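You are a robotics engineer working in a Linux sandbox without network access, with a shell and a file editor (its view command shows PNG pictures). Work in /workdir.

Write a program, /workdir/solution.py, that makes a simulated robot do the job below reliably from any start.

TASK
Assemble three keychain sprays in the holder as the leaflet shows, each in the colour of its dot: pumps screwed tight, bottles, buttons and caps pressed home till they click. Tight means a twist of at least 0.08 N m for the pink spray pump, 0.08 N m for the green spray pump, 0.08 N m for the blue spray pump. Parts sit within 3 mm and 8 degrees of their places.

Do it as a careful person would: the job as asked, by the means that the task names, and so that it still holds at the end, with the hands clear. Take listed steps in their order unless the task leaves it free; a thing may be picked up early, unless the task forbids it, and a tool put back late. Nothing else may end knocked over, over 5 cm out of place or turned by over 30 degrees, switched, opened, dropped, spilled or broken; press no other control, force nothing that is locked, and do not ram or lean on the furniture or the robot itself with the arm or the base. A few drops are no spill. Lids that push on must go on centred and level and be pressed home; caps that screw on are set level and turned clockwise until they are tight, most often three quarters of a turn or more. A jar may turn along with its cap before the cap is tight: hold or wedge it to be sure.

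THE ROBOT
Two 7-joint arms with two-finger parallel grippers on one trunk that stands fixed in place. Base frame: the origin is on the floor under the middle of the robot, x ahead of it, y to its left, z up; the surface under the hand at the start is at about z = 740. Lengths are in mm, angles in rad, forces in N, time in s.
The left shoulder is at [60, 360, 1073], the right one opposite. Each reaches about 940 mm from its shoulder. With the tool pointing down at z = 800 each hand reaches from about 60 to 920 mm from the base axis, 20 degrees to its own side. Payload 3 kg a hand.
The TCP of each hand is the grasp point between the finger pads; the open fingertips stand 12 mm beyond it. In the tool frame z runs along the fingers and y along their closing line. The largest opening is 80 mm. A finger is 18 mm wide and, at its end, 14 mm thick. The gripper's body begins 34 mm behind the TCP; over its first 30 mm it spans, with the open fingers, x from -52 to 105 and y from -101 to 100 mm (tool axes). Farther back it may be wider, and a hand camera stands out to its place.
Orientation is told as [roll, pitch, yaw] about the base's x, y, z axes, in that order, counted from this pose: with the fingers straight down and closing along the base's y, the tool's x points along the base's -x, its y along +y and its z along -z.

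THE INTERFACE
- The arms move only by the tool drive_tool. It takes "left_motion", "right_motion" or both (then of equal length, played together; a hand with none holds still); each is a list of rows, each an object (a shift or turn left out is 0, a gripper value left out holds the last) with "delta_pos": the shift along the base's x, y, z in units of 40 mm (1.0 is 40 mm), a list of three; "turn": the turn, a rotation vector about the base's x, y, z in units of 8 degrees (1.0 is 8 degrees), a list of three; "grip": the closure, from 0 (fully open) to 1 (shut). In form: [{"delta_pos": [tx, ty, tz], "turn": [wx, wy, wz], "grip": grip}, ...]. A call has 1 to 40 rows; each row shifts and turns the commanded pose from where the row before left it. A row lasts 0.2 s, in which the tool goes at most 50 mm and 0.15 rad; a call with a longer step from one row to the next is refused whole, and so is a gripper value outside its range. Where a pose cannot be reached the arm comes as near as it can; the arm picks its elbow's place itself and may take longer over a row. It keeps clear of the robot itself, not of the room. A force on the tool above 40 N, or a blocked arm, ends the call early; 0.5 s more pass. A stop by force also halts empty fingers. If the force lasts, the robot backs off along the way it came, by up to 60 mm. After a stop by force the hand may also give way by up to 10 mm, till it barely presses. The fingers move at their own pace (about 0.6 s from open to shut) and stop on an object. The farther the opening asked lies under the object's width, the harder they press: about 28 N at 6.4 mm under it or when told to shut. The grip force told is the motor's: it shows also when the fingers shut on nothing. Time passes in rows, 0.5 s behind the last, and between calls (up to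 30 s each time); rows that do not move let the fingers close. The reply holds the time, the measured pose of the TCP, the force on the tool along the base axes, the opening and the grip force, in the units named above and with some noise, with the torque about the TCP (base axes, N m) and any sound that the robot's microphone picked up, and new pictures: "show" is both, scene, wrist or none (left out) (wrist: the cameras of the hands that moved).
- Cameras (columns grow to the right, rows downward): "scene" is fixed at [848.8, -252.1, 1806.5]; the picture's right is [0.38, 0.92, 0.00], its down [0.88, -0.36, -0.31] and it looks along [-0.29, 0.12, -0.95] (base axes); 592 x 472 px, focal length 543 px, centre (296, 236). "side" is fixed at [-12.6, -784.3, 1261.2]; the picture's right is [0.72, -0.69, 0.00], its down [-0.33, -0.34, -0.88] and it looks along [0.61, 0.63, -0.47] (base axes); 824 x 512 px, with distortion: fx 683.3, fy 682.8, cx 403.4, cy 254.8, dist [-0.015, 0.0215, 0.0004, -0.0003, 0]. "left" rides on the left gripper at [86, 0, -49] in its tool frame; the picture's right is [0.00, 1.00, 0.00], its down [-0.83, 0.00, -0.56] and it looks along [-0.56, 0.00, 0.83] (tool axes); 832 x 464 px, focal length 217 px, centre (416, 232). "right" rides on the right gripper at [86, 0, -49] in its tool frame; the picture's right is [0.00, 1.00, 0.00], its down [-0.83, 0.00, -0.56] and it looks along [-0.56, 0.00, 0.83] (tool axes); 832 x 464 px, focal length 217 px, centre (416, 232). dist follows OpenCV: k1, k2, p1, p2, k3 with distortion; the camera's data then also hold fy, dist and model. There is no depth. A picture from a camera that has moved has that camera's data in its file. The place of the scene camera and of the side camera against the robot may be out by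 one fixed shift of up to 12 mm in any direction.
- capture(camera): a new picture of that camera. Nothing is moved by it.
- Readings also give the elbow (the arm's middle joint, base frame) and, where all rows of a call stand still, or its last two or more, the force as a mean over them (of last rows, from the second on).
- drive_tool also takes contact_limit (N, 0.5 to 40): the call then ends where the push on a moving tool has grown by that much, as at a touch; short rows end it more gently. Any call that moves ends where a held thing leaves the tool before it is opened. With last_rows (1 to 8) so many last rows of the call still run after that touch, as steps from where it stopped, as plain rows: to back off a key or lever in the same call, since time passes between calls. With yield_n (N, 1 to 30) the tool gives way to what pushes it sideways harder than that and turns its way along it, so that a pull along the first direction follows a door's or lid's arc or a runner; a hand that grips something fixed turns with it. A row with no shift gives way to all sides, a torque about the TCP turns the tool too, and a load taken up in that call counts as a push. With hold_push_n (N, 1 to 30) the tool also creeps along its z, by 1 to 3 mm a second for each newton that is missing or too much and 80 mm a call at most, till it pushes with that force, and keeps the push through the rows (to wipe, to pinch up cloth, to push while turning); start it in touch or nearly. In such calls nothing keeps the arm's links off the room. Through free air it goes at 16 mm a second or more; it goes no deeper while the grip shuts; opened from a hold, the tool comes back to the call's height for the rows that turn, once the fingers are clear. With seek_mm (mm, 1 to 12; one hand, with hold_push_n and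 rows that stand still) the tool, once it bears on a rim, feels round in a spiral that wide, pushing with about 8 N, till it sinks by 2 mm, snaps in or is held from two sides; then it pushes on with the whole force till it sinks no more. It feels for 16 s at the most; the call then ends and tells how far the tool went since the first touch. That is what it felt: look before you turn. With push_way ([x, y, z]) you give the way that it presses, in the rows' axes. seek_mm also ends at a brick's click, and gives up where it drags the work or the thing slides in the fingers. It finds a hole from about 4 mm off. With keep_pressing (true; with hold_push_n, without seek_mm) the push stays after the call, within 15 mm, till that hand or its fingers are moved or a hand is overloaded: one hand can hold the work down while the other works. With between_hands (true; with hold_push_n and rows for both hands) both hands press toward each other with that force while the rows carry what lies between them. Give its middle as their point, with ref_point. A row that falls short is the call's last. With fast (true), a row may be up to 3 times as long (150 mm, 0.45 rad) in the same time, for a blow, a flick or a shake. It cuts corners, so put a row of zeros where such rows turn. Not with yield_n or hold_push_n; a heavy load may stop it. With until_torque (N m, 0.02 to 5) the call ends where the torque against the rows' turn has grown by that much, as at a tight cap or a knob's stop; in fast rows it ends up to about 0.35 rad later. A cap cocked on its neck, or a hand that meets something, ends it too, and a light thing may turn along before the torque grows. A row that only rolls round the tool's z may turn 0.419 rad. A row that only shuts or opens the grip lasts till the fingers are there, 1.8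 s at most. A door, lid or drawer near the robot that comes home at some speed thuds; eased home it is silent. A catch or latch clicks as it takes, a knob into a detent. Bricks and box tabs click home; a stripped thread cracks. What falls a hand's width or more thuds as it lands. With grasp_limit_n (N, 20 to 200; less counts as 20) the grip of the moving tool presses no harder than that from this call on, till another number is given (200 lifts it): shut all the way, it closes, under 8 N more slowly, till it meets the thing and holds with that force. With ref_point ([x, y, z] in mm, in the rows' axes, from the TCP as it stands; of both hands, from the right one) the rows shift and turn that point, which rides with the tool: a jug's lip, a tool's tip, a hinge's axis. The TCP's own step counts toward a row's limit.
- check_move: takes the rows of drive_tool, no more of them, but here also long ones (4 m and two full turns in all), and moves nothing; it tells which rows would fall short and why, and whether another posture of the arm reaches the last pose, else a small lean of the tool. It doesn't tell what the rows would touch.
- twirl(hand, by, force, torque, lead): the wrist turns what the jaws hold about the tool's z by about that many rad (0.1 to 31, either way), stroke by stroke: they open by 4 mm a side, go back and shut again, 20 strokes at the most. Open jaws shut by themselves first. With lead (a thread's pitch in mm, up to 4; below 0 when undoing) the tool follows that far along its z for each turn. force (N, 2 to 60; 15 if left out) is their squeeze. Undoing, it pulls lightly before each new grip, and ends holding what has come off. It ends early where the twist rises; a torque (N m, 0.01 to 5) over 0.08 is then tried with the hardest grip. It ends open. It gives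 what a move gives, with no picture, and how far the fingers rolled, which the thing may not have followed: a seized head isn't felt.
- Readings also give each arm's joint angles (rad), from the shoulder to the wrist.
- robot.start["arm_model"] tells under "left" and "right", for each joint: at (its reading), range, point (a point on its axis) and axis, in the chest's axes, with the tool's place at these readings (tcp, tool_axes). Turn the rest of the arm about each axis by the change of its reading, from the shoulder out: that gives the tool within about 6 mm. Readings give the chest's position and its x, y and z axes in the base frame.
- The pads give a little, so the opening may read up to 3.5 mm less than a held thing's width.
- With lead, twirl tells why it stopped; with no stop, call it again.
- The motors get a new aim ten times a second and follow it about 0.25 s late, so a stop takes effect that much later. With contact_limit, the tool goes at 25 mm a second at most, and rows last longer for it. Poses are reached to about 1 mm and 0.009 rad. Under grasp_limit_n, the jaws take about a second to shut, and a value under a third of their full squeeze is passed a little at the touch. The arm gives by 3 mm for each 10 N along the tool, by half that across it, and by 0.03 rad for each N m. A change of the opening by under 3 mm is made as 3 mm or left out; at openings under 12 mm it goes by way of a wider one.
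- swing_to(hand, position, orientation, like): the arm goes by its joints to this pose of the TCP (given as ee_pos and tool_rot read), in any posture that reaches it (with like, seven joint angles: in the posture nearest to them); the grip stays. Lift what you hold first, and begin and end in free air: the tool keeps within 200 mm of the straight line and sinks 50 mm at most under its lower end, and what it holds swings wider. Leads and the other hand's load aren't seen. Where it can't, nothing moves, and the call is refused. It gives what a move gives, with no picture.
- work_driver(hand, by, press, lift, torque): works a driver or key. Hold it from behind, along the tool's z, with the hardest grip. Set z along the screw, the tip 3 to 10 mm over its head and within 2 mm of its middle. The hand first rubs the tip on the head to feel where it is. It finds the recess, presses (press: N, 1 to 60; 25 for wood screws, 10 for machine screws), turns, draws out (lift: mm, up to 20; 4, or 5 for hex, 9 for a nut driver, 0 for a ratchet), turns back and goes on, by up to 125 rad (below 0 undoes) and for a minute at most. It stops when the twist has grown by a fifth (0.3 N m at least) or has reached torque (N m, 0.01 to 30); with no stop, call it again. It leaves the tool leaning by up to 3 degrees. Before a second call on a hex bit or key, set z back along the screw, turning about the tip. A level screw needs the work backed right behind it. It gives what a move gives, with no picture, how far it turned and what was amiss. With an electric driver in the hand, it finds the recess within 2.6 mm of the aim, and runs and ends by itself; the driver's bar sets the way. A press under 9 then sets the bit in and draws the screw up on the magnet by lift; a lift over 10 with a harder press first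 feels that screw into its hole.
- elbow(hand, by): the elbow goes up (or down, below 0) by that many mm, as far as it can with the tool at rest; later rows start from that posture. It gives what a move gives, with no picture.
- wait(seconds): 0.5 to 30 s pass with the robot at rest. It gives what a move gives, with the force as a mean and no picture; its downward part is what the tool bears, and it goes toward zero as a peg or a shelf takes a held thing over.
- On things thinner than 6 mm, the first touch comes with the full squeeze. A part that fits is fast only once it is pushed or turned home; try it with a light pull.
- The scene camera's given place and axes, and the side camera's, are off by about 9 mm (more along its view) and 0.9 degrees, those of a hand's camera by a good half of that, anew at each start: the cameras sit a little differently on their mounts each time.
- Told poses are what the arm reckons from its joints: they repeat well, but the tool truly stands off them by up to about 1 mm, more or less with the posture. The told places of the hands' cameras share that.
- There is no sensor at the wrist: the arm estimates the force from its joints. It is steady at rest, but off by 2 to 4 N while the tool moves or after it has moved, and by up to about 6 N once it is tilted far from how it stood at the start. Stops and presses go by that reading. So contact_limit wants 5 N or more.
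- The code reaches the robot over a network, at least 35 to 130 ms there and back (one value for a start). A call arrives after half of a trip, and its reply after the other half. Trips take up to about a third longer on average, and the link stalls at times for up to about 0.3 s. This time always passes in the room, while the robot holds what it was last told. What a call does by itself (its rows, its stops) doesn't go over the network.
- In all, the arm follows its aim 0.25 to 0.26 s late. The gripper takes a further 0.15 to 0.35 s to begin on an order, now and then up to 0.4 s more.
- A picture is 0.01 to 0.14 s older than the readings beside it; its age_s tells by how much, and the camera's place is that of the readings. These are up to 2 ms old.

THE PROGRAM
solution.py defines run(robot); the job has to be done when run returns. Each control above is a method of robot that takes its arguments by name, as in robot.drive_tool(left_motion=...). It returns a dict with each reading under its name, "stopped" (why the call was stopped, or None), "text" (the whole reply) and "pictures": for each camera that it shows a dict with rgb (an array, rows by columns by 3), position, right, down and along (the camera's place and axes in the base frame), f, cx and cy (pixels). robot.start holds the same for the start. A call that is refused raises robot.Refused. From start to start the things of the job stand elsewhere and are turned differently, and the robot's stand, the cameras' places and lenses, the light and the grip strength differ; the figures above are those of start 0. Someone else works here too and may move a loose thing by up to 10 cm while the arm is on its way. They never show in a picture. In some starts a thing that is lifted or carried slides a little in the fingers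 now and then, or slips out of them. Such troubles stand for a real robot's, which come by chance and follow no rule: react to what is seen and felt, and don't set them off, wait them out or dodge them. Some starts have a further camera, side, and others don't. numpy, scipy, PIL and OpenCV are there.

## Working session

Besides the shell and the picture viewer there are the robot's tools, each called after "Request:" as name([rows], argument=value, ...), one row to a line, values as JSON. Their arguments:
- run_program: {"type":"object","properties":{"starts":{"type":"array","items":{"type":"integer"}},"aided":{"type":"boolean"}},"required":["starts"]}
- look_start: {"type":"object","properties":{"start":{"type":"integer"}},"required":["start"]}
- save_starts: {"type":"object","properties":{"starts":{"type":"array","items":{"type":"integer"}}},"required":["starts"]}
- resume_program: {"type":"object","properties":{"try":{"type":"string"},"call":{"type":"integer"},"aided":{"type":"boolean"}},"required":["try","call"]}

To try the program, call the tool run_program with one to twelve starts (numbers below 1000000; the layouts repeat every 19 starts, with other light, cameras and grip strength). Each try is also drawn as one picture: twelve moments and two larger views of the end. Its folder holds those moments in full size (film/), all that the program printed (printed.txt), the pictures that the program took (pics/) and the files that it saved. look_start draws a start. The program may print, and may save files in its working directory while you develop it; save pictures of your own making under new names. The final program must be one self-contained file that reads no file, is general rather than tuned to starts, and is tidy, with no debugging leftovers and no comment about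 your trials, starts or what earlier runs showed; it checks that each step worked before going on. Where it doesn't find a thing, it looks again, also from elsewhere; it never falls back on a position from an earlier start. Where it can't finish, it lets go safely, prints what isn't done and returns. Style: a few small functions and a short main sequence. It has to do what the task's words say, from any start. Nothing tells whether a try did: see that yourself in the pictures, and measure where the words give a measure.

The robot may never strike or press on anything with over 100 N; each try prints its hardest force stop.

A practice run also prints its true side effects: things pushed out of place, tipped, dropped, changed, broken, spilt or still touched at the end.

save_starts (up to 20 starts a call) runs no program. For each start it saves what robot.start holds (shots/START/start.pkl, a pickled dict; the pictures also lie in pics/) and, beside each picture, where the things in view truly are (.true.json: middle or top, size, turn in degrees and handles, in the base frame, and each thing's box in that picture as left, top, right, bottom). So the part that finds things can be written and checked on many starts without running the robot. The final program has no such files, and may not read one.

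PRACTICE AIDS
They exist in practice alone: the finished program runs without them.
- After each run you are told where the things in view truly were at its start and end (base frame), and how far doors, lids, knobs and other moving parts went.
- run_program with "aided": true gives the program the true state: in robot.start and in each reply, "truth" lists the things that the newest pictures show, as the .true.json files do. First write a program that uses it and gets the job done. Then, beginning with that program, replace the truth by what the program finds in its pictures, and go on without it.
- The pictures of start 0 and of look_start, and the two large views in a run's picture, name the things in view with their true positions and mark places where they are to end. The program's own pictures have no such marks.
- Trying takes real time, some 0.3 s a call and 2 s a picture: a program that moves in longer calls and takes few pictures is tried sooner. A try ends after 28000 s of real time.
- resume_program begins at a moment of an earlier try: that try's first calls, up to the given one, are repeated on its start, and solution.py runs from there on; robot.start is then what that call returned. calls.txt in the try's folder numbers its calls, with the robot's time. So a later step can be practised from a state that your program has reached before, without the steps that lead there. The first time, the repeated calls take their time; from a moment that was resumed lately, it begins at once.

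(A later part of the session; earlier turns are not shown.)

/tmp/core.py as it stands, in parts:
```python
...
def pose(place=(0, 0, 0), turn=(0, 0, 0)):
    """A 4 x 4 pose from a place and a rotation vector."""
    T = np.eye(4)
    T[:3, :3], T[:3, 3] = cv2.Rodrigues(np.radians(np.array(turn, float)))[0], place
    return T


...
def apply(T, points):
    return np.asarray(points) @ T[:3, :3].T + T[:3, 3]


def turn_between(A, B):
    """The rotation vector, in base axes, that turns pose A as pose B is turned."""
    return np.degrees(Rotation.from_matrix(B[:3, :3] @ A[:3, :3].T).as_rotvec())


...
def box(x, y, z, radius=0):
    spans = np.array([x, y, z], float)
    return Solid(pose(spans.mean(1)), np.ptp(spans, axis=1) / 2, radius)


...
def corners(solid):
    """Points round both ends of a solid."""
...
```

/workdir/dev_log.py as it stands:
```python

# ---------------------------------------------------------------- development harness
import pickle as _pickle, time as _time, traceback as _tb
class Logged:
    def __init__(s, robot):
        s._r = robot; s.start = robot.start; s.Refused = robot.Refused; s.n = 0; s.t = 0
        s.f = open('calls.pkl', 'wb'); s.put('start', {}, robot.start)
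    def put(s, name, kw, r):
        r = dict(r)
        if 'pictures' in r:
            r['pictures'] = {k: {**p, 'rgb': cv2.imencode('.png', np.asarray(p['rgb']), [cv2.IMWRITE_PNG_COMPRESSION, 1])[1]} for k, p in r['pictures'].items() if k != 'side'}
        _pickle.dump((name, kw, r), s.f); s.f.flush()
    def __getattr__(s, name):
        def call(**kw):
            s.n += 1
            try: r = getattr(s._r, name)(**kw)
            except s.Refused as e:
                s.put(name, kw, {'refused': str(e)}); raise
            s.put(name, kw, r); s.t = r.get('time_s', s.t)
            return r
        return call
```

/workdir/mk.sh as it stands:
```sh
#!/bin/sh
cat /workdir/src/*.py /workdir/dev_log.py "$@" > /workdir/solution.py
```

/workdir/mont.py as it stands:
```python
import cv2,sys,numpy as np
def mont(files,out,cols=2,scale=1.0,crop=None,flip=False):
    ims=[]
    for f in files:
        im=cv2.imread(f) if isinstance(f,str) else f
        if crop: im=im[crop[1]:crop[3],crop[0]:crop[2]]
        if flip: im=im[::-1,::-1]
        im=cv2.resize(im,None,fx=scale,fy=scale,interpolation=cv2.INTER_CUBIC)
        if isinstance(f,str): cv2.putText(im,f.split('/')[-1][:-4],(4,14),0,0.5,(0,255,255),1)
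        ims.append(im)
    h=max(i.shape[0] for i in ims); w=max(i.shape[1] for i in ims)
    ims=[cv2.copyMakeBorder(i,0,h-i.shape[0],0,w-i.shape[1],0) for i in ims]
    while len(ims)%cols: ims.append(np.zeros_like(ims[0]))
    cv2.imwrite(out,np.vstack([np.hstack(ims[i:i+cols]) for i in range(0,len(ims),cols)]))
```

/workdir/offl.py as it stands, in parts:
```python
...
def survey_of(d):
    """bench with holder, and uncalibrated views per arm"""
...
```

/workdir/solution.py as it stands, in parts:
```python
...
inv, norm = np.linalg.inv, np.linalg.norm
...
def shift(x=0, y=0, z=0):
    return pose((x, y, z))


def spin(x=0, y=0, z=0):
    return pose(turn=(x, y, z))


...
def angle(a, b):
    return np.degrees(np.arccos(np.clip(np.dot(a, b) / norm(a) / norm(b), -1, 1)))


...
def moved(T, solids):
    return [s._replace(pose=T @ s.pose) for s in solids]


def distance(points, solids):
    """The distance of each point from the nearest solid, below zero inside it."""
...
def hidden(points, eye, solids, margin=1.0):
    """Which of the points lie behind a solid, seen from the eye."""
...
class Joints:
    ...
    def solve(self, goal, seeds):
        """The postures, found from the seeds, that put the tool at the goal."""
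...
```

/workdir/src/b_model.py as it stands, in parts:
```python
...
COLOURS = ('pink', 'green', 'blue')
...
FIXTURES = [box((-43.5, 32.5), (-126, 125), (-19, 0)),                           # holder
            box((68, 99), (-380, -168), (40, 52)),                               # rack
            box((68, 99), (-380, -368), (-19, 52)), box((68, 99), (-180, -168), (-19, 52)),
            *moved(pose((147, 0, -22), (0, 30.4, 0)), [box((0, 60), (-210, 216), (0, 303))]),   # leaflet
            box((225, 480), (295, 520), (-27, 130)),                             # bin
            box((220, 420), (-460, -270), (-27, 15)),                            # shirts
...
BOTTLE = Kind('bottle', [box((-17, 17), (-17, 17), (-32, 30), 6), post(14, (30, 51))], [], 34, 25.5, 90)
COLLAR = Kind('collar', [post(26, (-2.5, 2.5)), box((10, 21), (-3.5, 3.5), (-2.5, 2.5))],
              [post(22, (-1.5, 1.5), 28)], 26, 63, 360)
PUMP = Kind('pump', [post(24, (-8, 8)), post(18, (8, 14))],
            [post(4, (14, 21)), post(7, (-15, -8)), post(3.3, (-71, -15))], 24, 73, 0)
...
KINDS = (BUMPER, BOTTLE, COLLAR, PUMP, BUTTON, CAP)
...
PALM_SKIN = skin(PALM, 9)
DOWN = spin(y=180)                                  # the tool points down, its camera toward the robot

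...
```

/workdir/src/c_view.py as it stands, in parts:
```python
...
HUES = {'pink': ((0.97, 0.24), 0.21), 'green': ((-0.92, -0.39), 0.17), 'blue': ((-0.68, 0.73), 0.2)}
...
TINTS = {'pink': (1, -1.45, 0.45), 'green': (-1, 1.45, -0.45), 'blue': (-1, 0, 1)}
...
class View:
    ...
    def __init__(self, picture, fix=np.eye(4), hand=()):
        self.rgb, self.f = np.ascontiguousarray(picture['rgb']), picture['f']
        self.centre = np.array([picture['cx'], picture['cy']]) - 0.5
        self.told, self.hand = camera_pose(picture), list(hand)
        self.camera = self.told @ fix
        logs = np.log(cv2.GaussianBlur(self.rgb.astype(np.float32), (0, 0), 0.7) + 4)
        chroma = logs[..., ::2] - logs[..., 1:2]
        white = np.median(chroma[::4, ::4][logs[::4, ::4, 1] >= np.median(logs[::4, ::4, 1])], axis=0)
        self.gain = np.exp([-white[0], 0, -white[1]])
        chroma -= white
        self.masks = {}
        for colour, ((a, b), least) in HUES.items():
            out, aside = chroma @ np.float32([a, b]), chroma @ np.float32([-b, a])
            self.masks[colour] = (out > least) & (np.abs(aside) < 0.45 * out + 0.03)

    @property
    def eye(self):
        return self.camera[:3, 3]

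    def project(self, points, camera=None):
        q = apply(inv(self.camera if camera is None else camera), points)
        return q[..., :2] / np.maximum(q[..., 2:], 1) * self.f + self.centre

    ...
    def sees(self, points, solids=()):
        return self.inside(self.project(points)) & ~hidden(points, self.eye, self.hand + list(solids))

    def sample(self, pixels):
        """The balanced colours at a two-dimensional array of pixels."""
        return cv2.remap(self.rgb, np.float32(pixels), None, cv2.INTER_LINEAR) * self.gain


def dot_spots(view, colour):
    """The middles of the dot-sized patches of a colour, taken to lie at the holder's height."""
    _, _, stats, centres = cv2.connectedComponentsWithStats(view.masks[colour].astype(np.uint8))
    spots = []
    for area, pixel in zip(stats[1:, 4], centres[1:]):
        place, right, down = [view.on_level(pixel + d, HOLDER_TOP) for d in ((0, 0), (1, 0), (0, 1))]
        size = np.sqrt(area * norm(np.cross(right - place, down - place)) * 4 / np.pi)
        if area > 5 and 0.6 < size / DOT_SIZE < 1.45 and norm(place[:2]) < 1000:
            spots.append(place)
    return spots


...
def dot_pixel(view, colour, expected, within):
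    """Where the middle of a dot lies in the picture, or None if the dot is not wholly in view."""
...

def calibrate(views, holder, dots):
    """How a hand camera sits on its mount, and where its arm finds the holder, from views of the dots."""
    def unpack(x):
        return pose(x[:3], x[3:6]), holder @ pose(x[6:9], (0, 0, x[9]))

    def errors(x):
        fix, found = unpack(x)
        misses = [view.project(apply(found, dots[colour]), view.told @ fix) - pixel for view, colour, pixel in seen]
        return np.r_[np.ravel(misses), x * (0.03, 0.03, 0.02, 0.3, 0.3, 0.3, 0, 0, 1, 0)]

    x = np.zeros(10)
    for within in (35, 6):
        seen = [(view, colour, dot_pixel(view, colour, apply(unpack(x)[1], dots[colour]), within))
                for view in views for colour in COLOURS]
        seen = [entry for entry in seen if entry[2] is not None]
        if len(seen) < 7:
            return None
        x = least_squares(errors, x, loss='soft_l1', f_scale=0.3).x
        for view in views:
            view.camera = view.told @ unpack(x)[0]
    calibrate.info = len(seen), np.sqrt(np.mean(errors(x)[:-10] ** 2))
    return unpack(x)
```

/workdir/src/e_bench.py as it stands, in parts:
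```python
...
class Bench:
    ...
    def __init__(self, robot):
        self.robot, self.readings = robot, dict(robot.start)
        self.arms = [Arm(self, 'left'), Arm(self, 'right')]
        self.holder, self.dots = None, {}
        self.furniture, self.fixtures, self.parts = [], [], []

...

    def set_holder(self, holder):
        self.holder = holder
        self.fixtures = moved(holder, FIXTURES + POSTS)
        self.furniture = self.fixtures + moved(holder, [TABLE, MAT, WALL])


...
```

View /workdir/v/a.png

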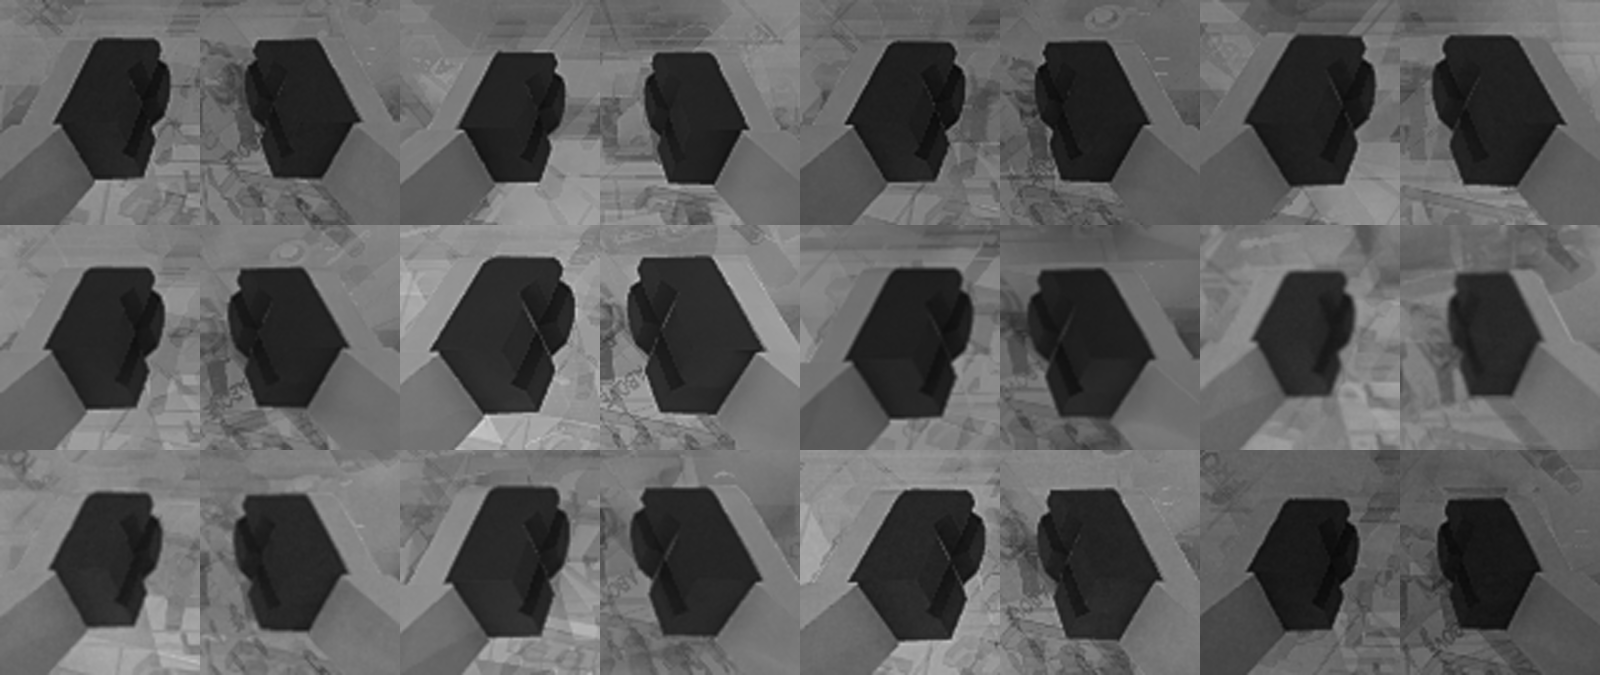

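```bash
cd /workdir && python - <<'E'
s=open('src/c_view.py').read()
a=s.index('def calibrate')
s=s[:a]+'''def shape_middle(pixels):
    moments = cv2.moments(cv2.convexHull(np.float32(pixels)))
    return np.array([moments['m10'], moments['m01']]) / moments['m00']


def pad_pixel(views, pad):
    """Where the middle of a black finger pad lies in the pictures."""
    u, v = np.int_(views[0].project(apply(views[0].tool, pad.pose[:3, 3])))
    grey = np.median([view.rgb[v - 50:v + 50, u - 45:u + 45].mean(-1) for view in views], axis=0)
    black = np.median(grey[45:55, 40:50])
    patches, _ = ndimage.label(ndimage.binary_opening(grey < black + 0.25 * (np.median(grey) - black), iterations=2))
    rows, columns = np.nonzero(patches == np.median(patches[45:55, 40:50]))
    return np.array([columns.mean() + u - 45, rows.mean() + v - 50])


def calibrate(views, holder, dots):
    """How a hand camera sits on its mount and where its arm finds the holder, from the dots and the open pads."""
    def unpack(x):
        return pose(x[:3], x[3:6]), holder @ pose(x[6:9], (0, 0, x[9]))

    def errors(x):
        fix, found = unpack(x)
        misses = [view.project(apply(found, dots[colour]), view.told @ fix) - pixel for view, colour, pixel in seen]
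        for pad, pixel in pads:
            outline = views[0].project(apply(views[0].tool, corners(pad)), views[0].told @ fix)
            misses.append(shape_middle(outline) - pixel)
        return np.r_[np.ravel(misses), x * (0.03, 0.03, 0.02, 0.3, 0.3, 0.3, 0, 0, 0.2, 0)]

    x, pads = np.zeros(10), []
    for within in (35, 6):
        seen = [(view, colour, dot_pixel(view, colour, apply(unpack(x)[1], dots[colour]), within))
                for view in views for colour in COLOURS]
        seen = [entry for entry in seen if entry[2] is not None]
        if len(seen) < 7:
            return None
        x = x + least_squares(lambda dx: errors(x + dx - 1), np.ones(10), loss='soft_l1', f_scale=0.3, diff_step=0.01).x - 1
        for view in views:
            view.camera = view.told @ unpack(x)[0]
        calibrate.info = len(seen), np.sqrt(np.mean(errors(x)[:2 * len(seen)] ** 2)), errors(x)[2 * len(seen):-10]
        pads = [(pad, pad_pixel(views, pad)) for pad in OPEN_PADS]
    return unpack(x)

'''
open('src/c_view.py','w').write(s)
s=open('src/b_model.py').read()
s=s.replace("DOWN = spin","OPEN_PADS = [box((-9, 9), (41, 50), (-6, 12)), box((-9, 9), (-50, -41), (-6, 12))]\nDOWN = spin")
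open('src/b_model.py','w').write(s)
E
cat > t1.py <<'E'
from offl import *
import offl
A=[];P=OPEN_PADS[:]
D=[survey_of(f'runs/009_start{s}') for s in range(19,29)]
offl.OPEN_PADS=[]
for b,V,T,H in D:
    for a in b.arms:
        vs=V[a.name]; fix,hol=calibrate(vs,b.holder,b.dots)
        A.append(np.ravel([shape_middle(vs[0].project(apply(vs[0].tool,corners(p))))-pad_pixel(vs,p) for p in P]))
A=np.array(A); print(A.mean(0),A.std(0)); print('sep',(A[:,0]-A[:,2]).mean(),(A[:,0]-A[:,2]).std(),'roll',(A[:,1]-A[:,3]).std())
offl.OPEN_PADS=P
for b,V,T,H in D:
    for a in b.arms:
        vs=V[a.name]; fix,hol=calibrate(vs,b.holder,b.dots)
        print(a.name[0],calibrate.info[0],round(calibrate.info[1],2),calibrate.info[2],fix[:3,3],turn_between(np.eye(4),fix),(hol[:3,3]-H))
E
python t1.py
```

```text
[ 3.31  2.9  -3.09  2.9 ] [1.7  1.24 1.86 1.13]
sep 6.395453860793853 1.379280043619757 roll 0.27871830660589236
l 15 0.28 [-0.17 -0.1  -0.3   0.09] [-1.05 -2.26 -5.2 ] [0.06 0.37 0.42] [-0.75 -0.03  1.44]
r 15 0.25 [ 0.09 -0.11 -0.27  0.01] [  1.58  -4.29 -10.9 ] [-0.75 -0.48  0.14] [-0.02  0.41  3.01]
l 15 0.18 [ 0.24 -0.12  0.02  0.07] [ 2.46 -0.84 -4.84] [-0.07 -0.28 -0.15] [-0.72 -0.77  2.94]
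r 17 0.17 [ 0.19 -0.22 -0.76 -0.01] [-0.57  3.59  2.8 ] [-0.4   0.12 -0.35] [-0.55  0.59  2.12]
l 15 0.21 [ 0.32 -0.12  0.09  0.08] [ 0.69  1.81 -2.74] [-0.92  0.28  0.41] [ 0.24 -0.8   3.33]
r 16 0.11 [ 0.06  0.08 -0.1  -0.15] [3.53 3.88 3.52] [ 0.17 -0.29 -0.21] [-0.55  0.09  2.32]
l 16 0.13 [ 0.15 -0.   -0.03 -0.05] [2.68 3.76 6.07] [-0.23 -0.37  0.16] [-0.97 -0.03  2.02]
r 17 0.18 [ 0.09  0.08 -0.73 -0.32] [-5.43  3.72  2.84] [-0.5  -0.21 -0.14] [-0.34  0.87  2.11]
l 15 0.37 [ 0.14  0.06 -0.1  -0.15] [-0.53 -3.65  0.16] [-0.29  0.49  0.24] [ 1.17 -2.15  2.9 ]
r 17 0.21 [ 1.28  0.03 -0.03 -0.19] [-4.03  1.32 -4.11] [-0.16 -0.08 -0.81] [-0.27 -0.29  1.95]
l 14 0.14 [ 0.12  0.02  0.06 -0.01] [  3.49   1.13 -14.28] [-0.01  0.42  0.27] [-1.02  0.04  1.97]
r 16 0.25 [ 0.03 -0.09 -0.87 -0.06] [ 1.73 -2.32 15.41] [-0.28  0.41 -0.05] [-0.16  0.86  2.27]
l 15 0.18 [ 0.24 -0.19  0.03  0.13] [ 2.03 -0.16 -5.34] [-0.9  -1.01 -0.04] [-0.56 -1.09  3.08]
r 16 0.13 [ 0.26  0.11 -0.07 -0.24] [-0.74 -0.75 -7.58] [-0.85  0.21  0.15] [-0.47 -0.18  2.26]
l 15 0.14 [ 0.05 -0.03 -0.13 -0.02] [-3.09 -4.1   1.5 ] [-0.6   0.45  0.3 ] [-1.13 -0.35  2.22]
r 16 0.31 [ 0.12 -0.16 -0.41 -0.01] [0.05 1.82 6.25] [-0.76 -0.18 -0.1 ] [-0.65  0.94  2.19]
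l 15 0.35 [ 0.02 -0.12 -1.23 -0.02] [ 2.23 -1.37  1.37] [-0.29  0.32 -0.11] [0.67 0.73 2.  ]
r 16 0.38 [ 0.37 -0.06 -0.48 -0.13] [-2.45 -4.44 -2.91] [-0.58 -0.33  0.06] [0.09 0.58 2.83]
l 15 0.25 [ 0.39 -0.01  0.04 -0.04] [ 2.84  1.55 -9.5 ] [-0.94  0.29 -0.39] [ 0.37 -0.38  3.35]
r 16 0.25 [ 0.48  0.17  0.05 -0.32] [ 0.04 -2.16  1.45] [-0.4   0.37 -0.53] [-0.16 -0.56  1.66]
```

```bash
cd /workdir && cat > t1.py <<'E'
from offl import *
import offl
D=[survey_of(f'runs/009_start{s}') for s in range(19,29)]
P=OPEN_PADS[:]; offl.OPEN_PADS=[]; O=[];E=[]
for b,V,T,H in D:
    for a in b.arms:
        vs=V[a.name]; fix,hol=calibrate(vs,b.holder,b.dots)
        O.append((vs[0],[pad_pixel(vs,p) for p in P]))
        g=np.median([v.rgb.mean(-1) for v in vs],0); v=vs[0]
        for sd in (1,-1):
            e=[]
            for X in ([9,sd*45,12],[-9,sd*46,-6]):
                u,w=v.project(apply(v.tool,X)); r=int(w); col=g[r-12:r+13,int(u)-2:int(u)+3].mean(1); 
                k=(col-col[:3].mean())/(col[-3:].mean()-col[:3].mean()); i=np.argmax(k>.5); e.append(r-12+i-(k[i]-.5)/(k[i]-k[i-1])-w)
            E.append(e)
print('edges',np.median(E,0),np.std(E,0))
def mk(x): return [box((-9,9),(40,x[0]),(x[1],12)),box((-9,9),(-x[0],-40),(x[1],12))]
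def res(x): return np.ravel([[shape_middle(v.project(apply(v.tool,corners(p))))-o for p,o in zip(mk(x),ob)] for v,ob in O])
s=least_squares(res,[50,-6],diff_step=0.01); print(s.x,s.fun.reshape(-1,4).mean(0))
offl.OPEN_PADS=mk(s.x); Z=[]
for b,V,T,H in D:
    for a in b.arms:
        vs=V[a.name]; fix,hol=calibrate(vs,b.holder,b.dots); Z.append(hol[:3,3]-H)
        print(a.name[0],calibrate.info[0],round(calibrate.info[1],2),calibrate.info[2],(hol[:3,3]-H))
print(np.mean(Z,0),np.std(Z,0))
E
python t1.py
```

```text
edges [ 2.16 -5.38] [1.32 1.19]
[49.44 -3.94] [0.13 0.01 0.11 0.01]
l 15 0.27 [-0.34 -0.1  -0.16  0.13] [-0.62  0.22 -0.88]
r 15 0.19 [ 0.01 -0.05 -0.17 -0.  ] [0.08 0.22 0.47]
l 15 0.13 [ 0.13 -0.12  0.09  0.12] [-0.63 -0.67  0.36]
r 17 0.09 [-0.1  -0.11 -0.02  0.16] [-0.39  0.43  0.03]
l 15 0.18 [ 0.24 -0.13  0.19  0.12] [ 0.33 -0.7   0.77]
r 16 0.17 [-0.19  0.2   0.18 -0.02] [-0.39 -0.08  0.05]
l 16 0.16 [-0.09  0.08  0.17  0.03] [-0.78  0.14 -0.29]
r 17 0.16 [-0.18  0.23  0.01 -0.11] [-0.11  0.73 -0.03]
l 15 0.32 [ 0.08  0.03 -0.06 -0.09] [ 1.23 -1.96  0.47]
r 17 0.23 [ 0.13  0.09  0.4  -0.05] [ 0.01 -0.54  0.16]
l 14 0.16 [ 0.02 -0.01  0.13  0.04] [-0.94  0.15 -0.74]
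r 16 0.18 [-0.15 -0.03 -0.16  0.02] [-0.01  0.73  0.24]
l 15 0.17 [ 0.14 -0.18  0.11  0.19] [-0.46 -0.95  0.53]
r 16 0.17 [-0.06  0.28  0.4  -0.08] [-0.31 -0.39  0.03]
l 15 0.1 [-0.04 -0.02 -0.02  0.03] [-1.06 -0.21 -0.22]
r 16 0.16 [ 0.02 -0.11 -0.17  0.02] [-0.57  0.77 -0.13]
l 15 0.29 [-0.07 -0.13 -0.44  0.02] [ 0.83  0.8  -0.25]
r 16 0.2 [ 0.17  0.   -0.17 -0.14] [0.19 0.42 0.52]
l 15 0.2 [ 0.26 -0.03  0.13  0.02] [ 0.46 -0.26  0.73]
r 16 0.25 [ 0.04  0.33  0.73 -0.13] [ 0.03 -0.81 -0.28]
[-0.16 -0.1   0.08] [0.57 0.69 0.44]
```

```bash
cd /workdir && sed -i 's/^OPEN_PADS = .*/OPEN_PADS = [box((-9, 9), (40, 49.4), (-3.9, 12)), box((-9, 9), (-49.4, -40), (-3.9, 12))]/' src/b_model.py
cat > src/d_parts.py <<'E'

# ------------------------------------------------------------------ finding the parts

class Part:
    def __init__(self, kind, colour, where=None):
        self.kind, self.colour, self.pose = kind, colour, where
        self.fitted = False

    def __str__(self):
        return f'{self.colour} {self.kind.name}'

    def solids(self):
        return [] if self.pose is None else moved(self.pose, self.kind.coloured + self.kind.plain)


def outline(view, solids):
    """Points on the outline of the solids in a view, their pixels and the outline's normals there."""
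    hulls, found = [], []
    for solid in solids:
        points = corners(solid)
        pixels = view.project(points)
        order = cv2.convexHull(np.float32(pixels), returnPoints=False)[:, 0]
        ring = np.c_[points, pixels][np.r_[order, order[0]]]
        edges = np.diff(ring, axis=0)
        lengths = norm(edges[:, 3:], axis=1) + 1e-9
        normals = edges[:, [4, 3]] * (1, -1) / lengths[:, None]
        ends = np.cumsum(lengths)
        count = int(np.clip(ends[-1] / 2, 8, 90))
        along = (np.arange(count) + 0.5) * ends[-1] / count
        i = np.searchsorted(ends, along)
        points = ring[i + 1, :3] - edges[i, :3] * ((ends[i] - along) / lengths[i])[:, None]
        hulls.append((normals, (normals * ring[1:, 3:]).sum(1)))
        found.append(np.c_[points, view.project(points), normals[i]])
    for i, j in permutations(range(len(solids)), 2):
        beyond = found[i][:, 3:5] + found[i][:, 5:]
        found[i] = found[i][(beyond @ hulls[j][0].T - hulls[j][1]).max(1) > 0.5]
    return np.split(np.concatenate(found), (3, 5), axis=1)


def edge_misses(view, colour, pixels, normals, reach):
    """How far out the colour's edge lies from each outline point, whether there is one, and whether that can be told."""
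    line = pixels[:, None] + np.linspace(-reach, reach, 13)[:, None] * normals[:, None]
    labels = view.labels_at(line)
    own = labels == COLOURS.index(colour)
    told = own[:, :3].any(1) | (labels[:, :7] < 0).all(1)
    edge = own[:, :4].any(1) & ~own[:, -2:].any(1)
    cover = own.mean(1)
    if reach < 3.5:
        tint = view.sample(line) @ TINTS[colour]
        inner, outer = tint[:, :5].max(1, keepdims=True), tint[:, -2:].mean(1, keepdims=True)
        share = np.clip(((tint - outer) / np.maximum(inner - outer, 1) - 0.15) / 0.7, 0, 1)
        share = np.maximum.accumulate(share[:, ::-1], axis=1)
        cover = np.where(edge, share.mean(1), cover)
    return (cover - 0.5) * 2 * reach * 13 / 12, edge, told


def fit(part, views, others=(), slack=(20, 20, 20, 30, 30, 30), axes=np.eye(3), reaches=(7, 5, 5, 3, 3, 3)):
    """Move the part so that its outline lies on its colour's edges, and tell what share of it then does.

    slack is how far it may shift along and turn about the axes; others are (colour, solid) round it.
    """
    start, swell, share = part.pose, 0, 0
    near = [(colour, s) for colour, s in others if distance(start[None, :3, 3], [s])[0] < 130]
    blockers, alike = [s for _, s in near], [s for colour, s in near if colour == part.colour]
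    views = [view for view in views if view.inside(view.project(start[:3, 3]), -20)]
    stiff = 1 / np.r_[slack, 0.3]
    for reach in reaches:
        slopes, misses, good = [np.zeros((0, 7))], [[]], [[]]
        for view in views:
            points, pixels, normals = outline(view, moved(part.pose, part.kind.coloured))
            miss, edge, told = edge_misses(view, part.colour, pixels, normals, reach)
            told &= view.sees(points, blockers) & ~hidden(2 * points - view.eye, view.eye, alike)
            q = apply(inv(view.camera), points)
            slope = np.c_[normals, -(normals * q[:, :2]).sum(1) / q[:, 2]] * view.f / q[:, 2:] @ view.camera[:3, :3].T
            twist = np.radians(np.cross(points - part.pose[:3, 3], slope))
            slopes.append(np.c_[slope @ axes, twist @ axes, np.ones(len(q))][told])
            misses.append(miss[told] - swell)
            good.append(edge[told] | (reach > 3.5))
        slopes, misses, good = map(np.concatenate, (slopes, misses, good))
        weights = 0.5 * good / (1 + (misses / (0.7 if reach < 3.5 else reach)) ** 2)
        gone = np.r_[(part.pose - start)[:3, 3] @ axes, turn_between(start, part.pose) @ axes, swell]
        step = np.linalg.solve(slopes.T * weights @ slopes + np.diag(stiff ** 2),
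                               slopes.T @ (weights * misses) - stiff ** 2 * gone)
        part.pose = pose(part.pose[:3, 3] + axes @ step[:3], axes @ step[3:6]) @ shift(*-part.pose[:3, 3]) @ part.pose
        swell += step[6]
        share = (good * np.exp(-(misses - slopes @ step) ** 2 / 2)).sum() / max(len(good), 25)
    fit.info = swell, len(good)
    return share


def coloured_space(bench, views, colour):
    """The points over the table that show the colour in nearly all views that see them."""
    grid = np.mgrid[-231:225:3, -548:540:3, -25:34:3].astype(np.float32)
    points = apply(np.float32(bench.holder), grid.reshape(3, -1).T[::1])
    index = np.arange(len(points))
    votes = sum((view.labels_at(view.project(points)) == COLOURS.index(colour)).astype(np.uint8) for view in views)
    points = points[votes >= 3]
    points = points[distance(points, bench.furniture) > 1]
    yes, no = np.zeros((2, len(points)))
    for view in views:
        labels, seen = view.labels_at(view.project(points)), view.sees(points, bench.fixtures)
        yes += seen & (labels == COLOURS.index(colour))
        no += seen & (labels < 0)
    return points[(yes >= 3) & (no <= 0.3 * yes)]


def clumps(points):
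    if len(points) == 0:
        return []
    cells = tuple(np.int_((points - points.min(0)) / 3.5).T)
    filled = np.zeros(np.max(cells, axis=1) + 1, bool)
    filled[cells] = True
    numbers = ndimage.label(filled)[0][cells]
    return [points[numbers == n] for n in np.flatnonzero(np.bincount(numbers) >= 12)]


def guesses(kind, clump):
    """The few resting poses in which the kind of part best fills a clump."""
    volume = sum(2 * s.half[2] * (4 * s.half[0] * s.half[1] - 0.86 * s.radius ** 2) for s in kind.coloured) / 27
    if len(clump) < 0.25 * volume:
        return []
    thin = max(1, len(clump) // 400)
    points, ranked = clump[::thin], []
    for tilt in (0, 90):
        tries = []
        for yaw in range(0, 360 if tilt or kind is COLLAR else 90 if kind.symmetry == 90 else 1, 15):
            T = pose(points.mean(0), (0, 0, yaw)) @ spin(y=tilt)
            for reach in (8, 4, 1):
                inside = distance(points, moved(T, kind.coloured)) < reach
                T[:3, 3] = points[inside].mean(0) if inside.any() else T[:3, 3]
            common = min(inside.sum() * thin, volume)
            tries.append((common / (len(clump) + volume - common), T))
        overlap, T = max(tries, key=lambda entry: entry[0])
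        ranked.append((overlap, T))
        if kind in (BOTTLE, PUMP, COLLAR):
            ranked.append((overlap, T @ (spin(z=180) if kind is COLLAR else spin(x=180))))
    best = max(overlap for overlap, _ in ranked)
    return [T for overlap, T in ranked if overlap > max(0.2, 0.7 * best)]


def search(bench, views, colour):
    """Give each part of the colour that has no pose the clump of that colour which it explains best."""
    space, tried = coloured_space(bench, views, colour), {}
    while True:
        kin = [part for part in bench.parts if part.colour == colour]
        space = space[distance(space, [s for part in kin for s in part.solids()]) > 4]
        options = []
        for part, clump in product([part for part in kin if part.pose is None], clumps(space)):
            key = str(part), clump.tobytes()
            if key not in tried:
                trials = [Part(part.kind, colour, T) for T in guesses(part.kind, clump)]
                tried[key] = [(fit(trial, views, bench.round(part)), trial.pose) for trial in trials]
            options += [(share, T, part) for share, T in tried[key]]
        share, T, part = max(options, key=lambda option: option[0], default=(0, None, None))
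        if share < 0.4:
            return
        part.pose, part.share = T, share
        part.rival = max([s for s, U, p in options if p is not part and norm(U[:3, 3] - T[:3, 3]) < 12], default=0)
        part.flip = max([s for s, U, p in options if p is part and angle(U[:3, 2], T[:3, 2]) > 40], default=0)

E
python - <<'E'
s=open('/workdir/src/c_view.py').read()
s=s.replace("""        self.masks = {}
        for colour, ((a, b), least) in HUES.items():
            out, aside = chroma @ np.float32([a, b]), chroma @ np.float32([-b, a])
            self.masks[colour] = (out > least) & (np.abs(aside) < 0.45 * out + 0.03)
""","""        self.labels = np.full(chroma.shape[:2], -1, np.int8)
        for colour, ((a, b), least) in HUES.items():
            out, aside = chroma @ np.float32([a, b]), chroma @ np.float32([-b, a])
            self.labels[(out > least) & (np.abs(aside) < 0.45 * out + 0.03)] = COLOURS.index(colour)
        self.labels[[0, -1]] = self.labels[:, [0, -1]] = -1
""")
s=s.replace("view.masks[colour].astype(np.uint8)","np.uint8(view.labels == COLOURS.index(colour))")
s=s.replace("    def sample(self","""    def labels_at(self, pixels):
        at = np.int_(np.clip(pixels + 0.5, 0, np.array(self.labels.shape[::-1]) - 1))
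        return self.labels[at[..., 1], at[..., 0]]

    def sample(self""")
open('/workdir/src/c_view.py','w').write(s)
s=open('/workdir/src/e_bench.py').read()
s=s.replace("self.furniture, self.fixtures, self.parts = [], [], []","self.furniture, self.fixtures = [], []\n        self.parts = [Part(kind, colour) for kind in KINDS for colour in COLOURS]")
s=s.replace("    def set_holder","""    def round(self, part):
        \"\"\"What may hide the part in a picture, each solid with its colour.\"\"\"
        return ([(None, s) for s in self.fixtures[:len(FIXTURES)]] +
                [(p.colour, s) for p in self.parts if p is not part for s in p.solids()[:len(p.kind.coloured)]])

    def set_holder""")
open('/workdir/src/e_bench.py','w').write(s)
E
cat >> offl.py <<'E'
TN={'bumper':'bottle bumper','bottle':'mini bottle','collar':'key ring collar','pump':'spray pump','button':'spray button','cap':'dust cap'}
TC={'bumper':[0,0,0],'bottle':[0,0,9.5],'collar':[12.5,0,0],'pump':[0,0,-25],'button':[0,0,0],'cap':[0,0,0]}
def calibrated(d):
    b,V,T,H=survey_of(d)
    for a in b.arms: a.fix,a.holder=calibrate(V[a.name],b.holder,b.dots)
    h=b.arms[0].holder.copy(); h[:3,3]=(h[:3,3]+b.arms[1].holder[:3,3])/2; b.set_holder(h)
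    return b,V['left']+V['right'],T,H
def report(p,T):
    if p.pose is None: return f'{p} MISSING'
    t=T.get(p.colour+' '+TN[p.kind.name]); c=apply(p.pose,TC[p.kind.name]); tilt=angle(p.pose[:3,2],(0,0,1))
    e=c-t['centre'] if t else c
    return f'{str(p):13s} sh {getattr(p,"share",0):.2f} riv {getattr(p,"rival",0):.2f} flip {getattr(p,"flip",0):.2f} err {e.round(1)} tilt {tilt:.0f}/{t["tilt"] if t else "?"}'
def draw(v,solids,im=None,k=1,col=(0,255,255)):
    if im is None: im=cv2.resize(v.rgb[...,::-1],None,fx=k,fy=k,interpolation=cv2.INTER_CUBIC)
    for s in solids:
        X=corners(s)
        if apply(inv(v.camera),X)[:,2].min()<5: continue
        h=cv2.convexHull(np.float32((v.project(X)+.5)*k-.5)); cv2.polylines(im,[np.int32(np.clip(h,-9000,9000)*16)],True,col,1,cv2.LINE_AA,4)
    return im
def crop(v,X,r,k,solids=(),sol2=()):
    u,w=v.project(X); import copy
    c=copy.copy(v); c.centre=v.centre-[int(u)-r,int(w)-r]
    c.rgb=cv2.warpAffine(v.rgb,np.float32([[1,0,r-int(u)],[0,1,r-int(w)]]),(2*r,2*r))
    return draw(c,sol2,draw(c,solids,k=k),k,(0,0,255))
E
cat > t1.py <<'E'
from offl import *
b,V,T,H=calibrated('runs/009_start19')
t0=time.time()
for c in COLOURS: search(b,V,c); print(time.time()-t0)
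for p in b.parts: print(report(p,T))
mont([draw(v,[s for p in b.parts for s in p.solids()]+b.fixtures+b.furniture[-2:-1],k=1.1) for v in (V[0],V[3],V[4],V[6],V[9],V[10])],'v/a.png',cols=2)
E
python t1.py
```

```text
8.426501512527466
17.266955852508545
26.913317441940308
pink bumper   sh 0.85 riv 0.24 flip 0.35 err [-0.4  0.1 -0.2] tilt 1/0
green bumper  sh 0.90 riv 0.29 flip 0.37 err [-0.6  0.7 -0.6] tilt 2/0
blue bumper   sh 0.84 riv 0.27 flip 0.44 err [-0.7  0.7 -0.4] tilt 1/0
pink bottle   sh 0.51 riv 0.00 flip 0.35 err [ 0.7  0.8 -2.1] tilt 81/81
green bottle  sh 0.57 riv 0.00 flip 0.46 err [-0.3  0.1 -1.5] tilt 90/90
blue bottle MISSING
pink collar   sh 0.62 riv 0.00 flip 0.51 err [ 1.7 -7.3  0.3] tilt 4/0
green collar  sh 0.75 riv 0.59 flip 0.61 err [-0.9  2.7 -1.7] tilt 5/0
blue collar   sh 0.74 riv 0.49 flip 0.62 err [-0.3  4.3 -2.1] tilt 7/0
pink pump     sh 0.82 riv 0.68 flip 0.79 err [-11.7  29.3  24.7] tilt 159/89
green pump    sh 0.74 riv 0.00 flip 0.72 err [  58.5 -147.3   -2.2] tilt 15/90
blue pump     sh 0.74 riv 0.59 flip 0.74 err [ 0.2  1.8 -1.6] tilt 87/90
pink button   sh 0.89 riv 0.30 flip 0.69 err [-0.5  0.2 -0.9] tilt 2/0
green button  sh 0.75 riv 0.31 flip 0.69 err [0.2 1.5 1.8] tilt 64/90
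blue button   sh 0.90 riv 0.33 flip 0.69 err [ 744.6 -183.8  753.2] tilt 2/?
pink cap      sh 0.76 riv 0.55 flip 0.65 err [-0.2  0.5 -1.9] tilt 3/0
green cap     sh 0.74 riv 0.59 flip 0.72 err [ 0.2  0.6 -1.9] tilt 0/0
blue cap      sh 0.52 riv 0.00 flip 0.46 err [ 511.7 -112.4  757.5] tilt 3/?
```

View /workdir/v/a.png

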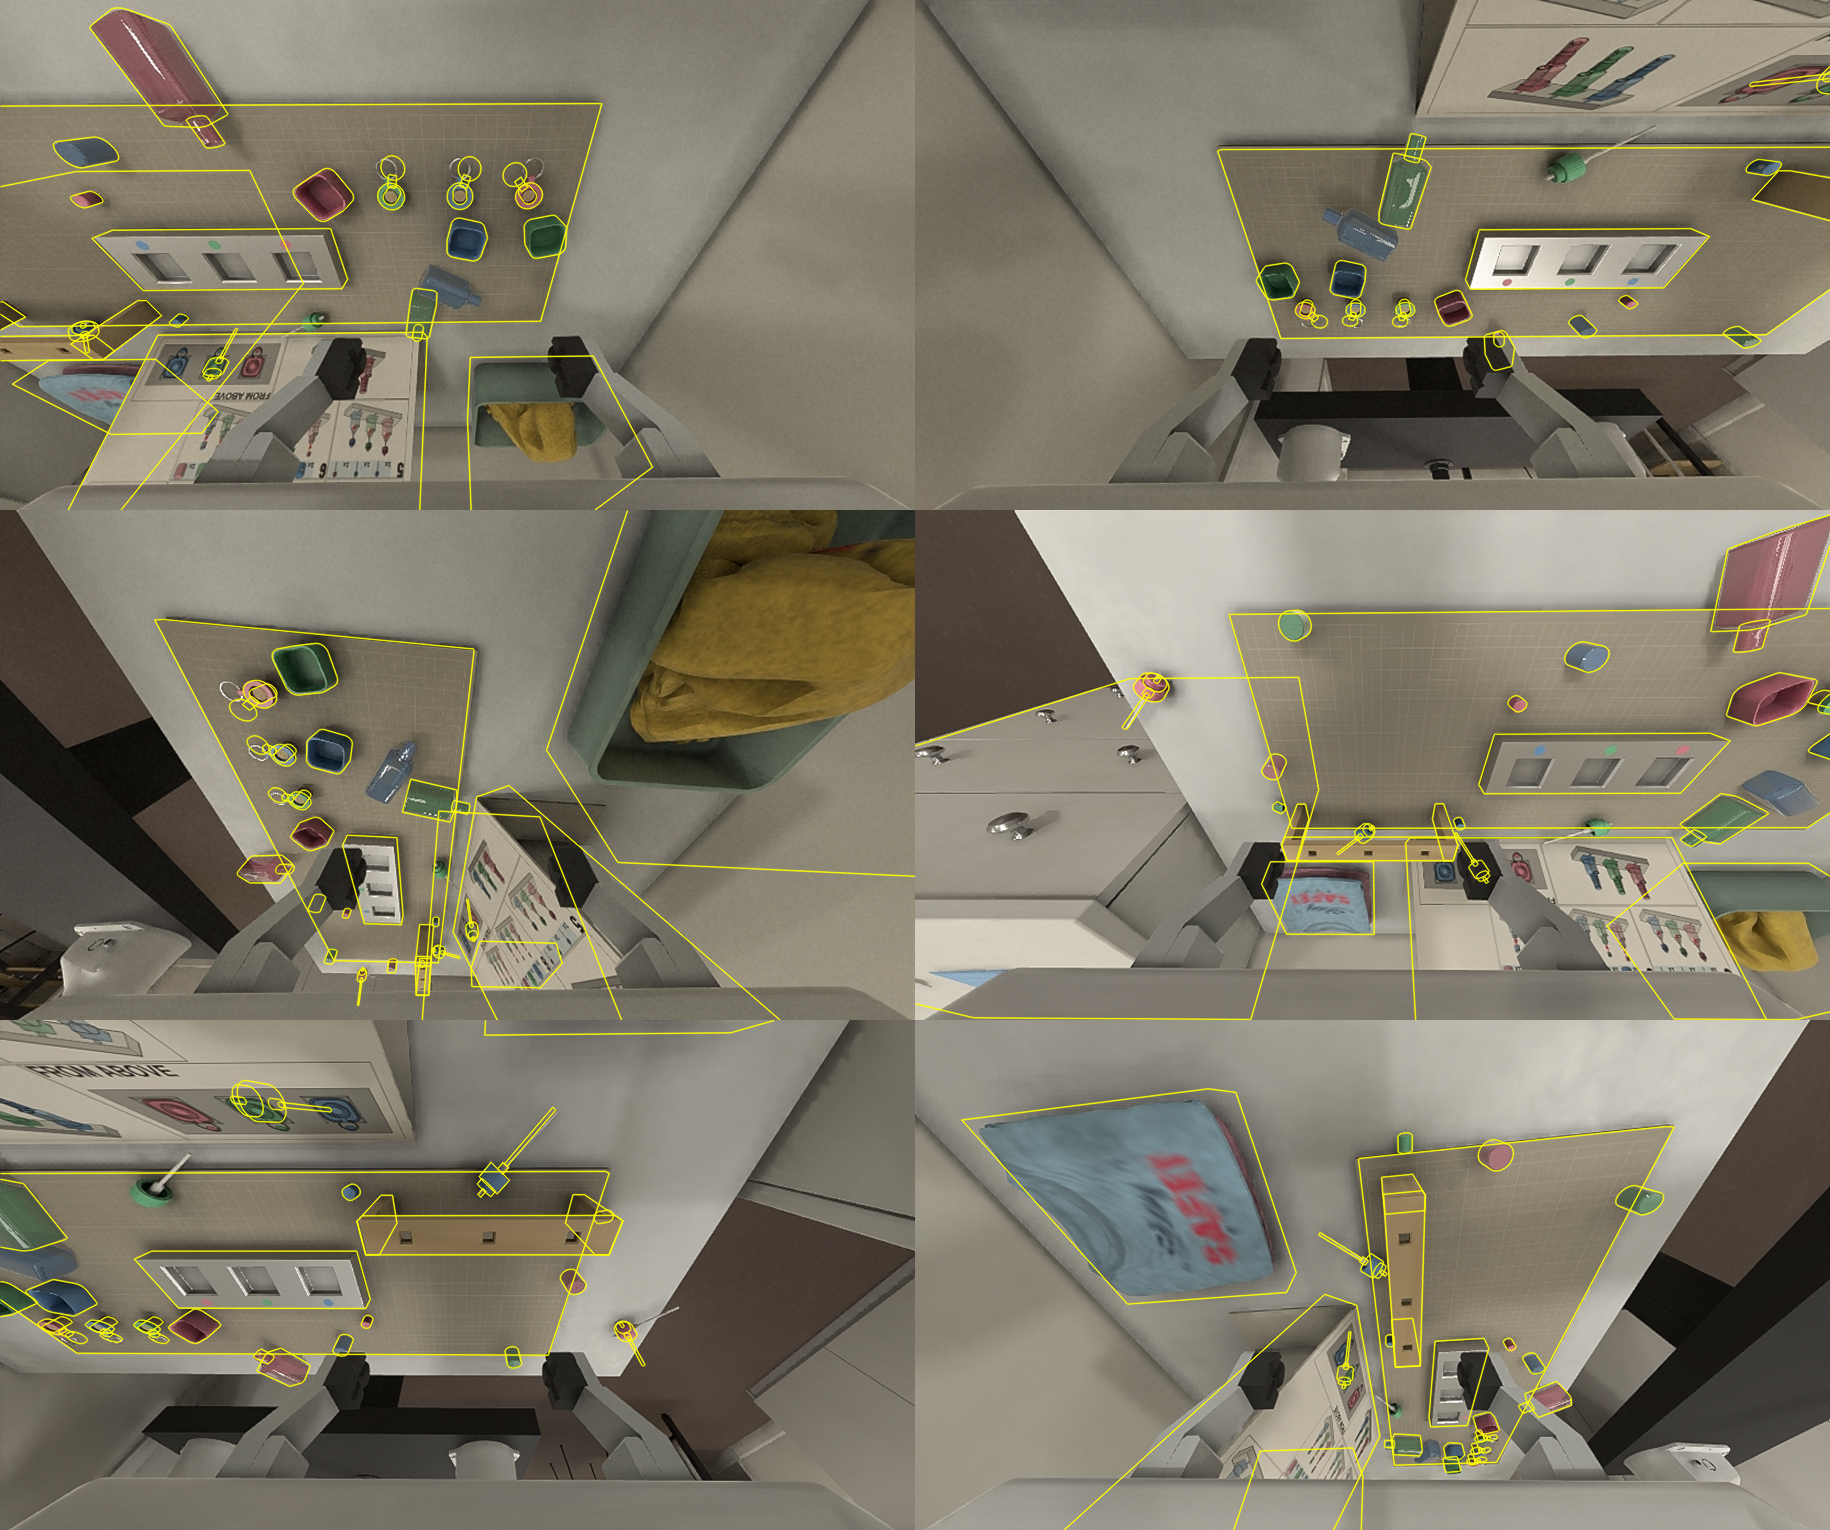

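```bash
cd /workdir && cat > t1.py <<'E'
from offl import *
rng=np.random.default_rng(0)
def ch(v,X,sol=()):
    ok=v.sees(X,sol)
    if ok.sum()<len(X)*.3: return None
    c=np.log(cv2.remap(v.rgb,np.float32(v.project(X[ok]))[None],None,1)[0].astype(float)+4); return np.median(c[:,::2]-c[:,1:2],0)
for s in range(19,29):
    b,V,T,H=calibrated(f'runs/009_start{s}')
    mat=H+np.c_[rng.uniform(-160,110,300),rng.uniform(-390,390,300),np.full(300,-19)]
    tab=H+np.c_[rng.uniform(-225,-175,300),rng.uniform(-500,500,300),np.full(300,-27)]
    for vs in (V[:6],V[6:]):
        f=lambda X:np.array([c for c in (ch(v,X) for v in vs) if c is not None])
        m=f(mat); t=f(tab); w=np.array([-np.log(v.gain[::2]) for v in vs]); o=''
        for n in ('pink mini bottle','green mini bottle','blue mini bottle','pink dust cap','green dust cap'):
            c=f(np.array(T[n]['centre'])+rng.uniform(-6,6,(40,3))); o+=' %s'%(np.median(c,0)-m.mean(0)).round(2)
        print(s,'mat',m.mean(0),'sd',m.std(0).max().round(3),'tab',t.mean(0)-m.mean(0),'w',(w.mean(0)-m.mean(0)),w.std(0).max().round(2),o)
E
python t1.py
```

```text
19 mat [ 0.07 -0.17] sd 0.001 tab [-0.04  0.09] w [-0.03  0.06] 0.01  [0.31 0.17] [-0.29 -0.1 ] [-0.18  0.24] [0.31 0.15] [-0.29 -0.1 ]
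19 mat [ 0.06 -0.15] sd 0.001 tab [-0.05  0.1 ] w [-0.03  0.07] 0.01  [0.31 0.18] [-0.31 -0.13] [-0.18  0.25] [0.28 0.16] [-0.28 -0.08]
20 mat [ 0.06 -0.15] sd 0.002 tab [-0.04  0.08] w [-0.03  0.06] 0.01  [0.26 0.14] [-0.29 -0.08] [-0.19  0.26] [0.29 0.14] [-0.31 -0.09]
20 mat [ 0.07 -0.16] sd 0.002 tab [-0.05  0.09] w [-0.03  0.06] 0.01  [0.27 0.15] [-0.31 -0.11] [-0.2   0.28] [0.28 0.16] [-0.3  -0.08]
21 mat [ 0.01 -0.08] sd 0.001 tab [-0.05  0.09] w [-0.03  0.06] 0.01  [0.31 0.14] [-0.26 -0.1 ] [-0.18  0.24] [0.29 0.14] [-0.29 -0.11]
21 mat [ 0.05 -0.12] sd 0.001 tab [-0.05  0.09] w [-0.03  0.06] 0.01  [0.3  0.14] [-0.29 -0.11] [-0.2   0.26] [0.28 0.16] [-0.29 -0.09]
22 mat [ 0.06 -0.09] sd 0.002 tab [-0.04  0.07] w [-0.02  0.05] 0.01  [0.26 0.15] [-0.22 -0.07] [-0.17  0.24] [0.3  0.14] [-0.26 -0.09]
22 mat [ 0.02 -0.07] sd 0.002 tab [-0.04  0.08] w [-0.03  0.06] 0.01  [0.28 0.16] [-0.24 -0.07] [-0.19  0.25] [0.26 0.15] [-0.3  -0.08]
23 mat [ 0.03 -0.11] sd 0.002 tab [-0.04  0.09] w [-0.02  0.05] 0.01  [0.28 0.16] [-0.28 -0.08] [-0.16  0.21] [0.24 0.15] [-0.29 -0.11]
23 mat [ 0.05 -0.15] sd 0.002 tab [-0.05  0.09] w [-0.02  0.06] 0.01  [0.33 0.17] [-0.32 -0.1 ] [-0.17  0.23] [0.28 0.17] [-0.29 -0.09]
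24 mat [ 0.05 -0.15] sd 0.002 tab [-0.04  0.09] w [-0.03  0.06] 0.01  [0.2  0.12] [-0.29 -0.1 ] [-0.17  0.24] [0.29 0.14] [-0.29 -0.11]
24 mat [ 0.1  -0.21] sd 0.002 tab [-0.05  0.09] w [-0.03  0.06] 0.01  [0.23 0.12] [-0.28 -0.11] [-0.18  0.24] [0.28 0.16] [-0.29 -0.09]
25 mat [ 0.06 -0.12] sd 0.001 tab [-0.04  0.09] w [-0.03  0.06] 0.01  [0.28 0.14] [-0.31 -0.11] [-0.15  0.25] [0.26 0.15] [-0.26 -0.12]
25 mat [ 0.05 -0.14] sd 0.002 tab [-0.04  0.09] w [-0.03  0.07] 0.01  [0.3  0.16] [-0.3 -0.1] [-0.15  0.25] [0.27 0.16] [-0.3  -0.08]
26 mat [-0.03 -0.06] sd 0.002 tab [-0.04  0.08] w [-0.02  0.05] 0.01  [0.27 0.14] [-0.28 -0.09] [-0.18  0.23] [0.29 0.16] [-0.3 -0.1]
26 mat [ 0.01 -0.1 ] sd 0.004 tab [-0.04  0.08] w [-0.03  0.06] 0.01  [0.3  0.15] [-0.3 -0.1] [-0.16  0.23] [0.27 0.16] [-0.29 -0.08]
27 mat [-0.01 -0.06] sd 0.002 tab [-0.04  0.07] w [-0.02  0.04] 0.01  [0.29 0.16] [-0.28 -0.09] [-0.18  0.26] [0.29 0.17] [-0.31 -0.1 ]
27 mat [-0.01 -0.05] sd 0.002 tab [-0.04  0.08] w [-0.02  0.05] 0.01  [0.3  0.16] [-0.27 -0.08] [-0.17  0.25] [0.28 0.16] [-0.3  -0.09]
28 mat [ 0.06 -0.16] sd 0.003 tab [-0.04  0.08] w [-0.03  0.06] 0.01  [0.27 0.16] [-0.3  -0.11] [-0.14  0.19] [0.31 0.16] [-0.29 -0.11]
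28 mat [ 0.05 -0.16] sd 0.002 tab [-0.04  0.09] w [-0.03  0.06] 0.01  [0.26 0.14] [-0.3  -0.11] [-0.19  0.25] [0.28 0.14] [-0.28 -0.09]
```

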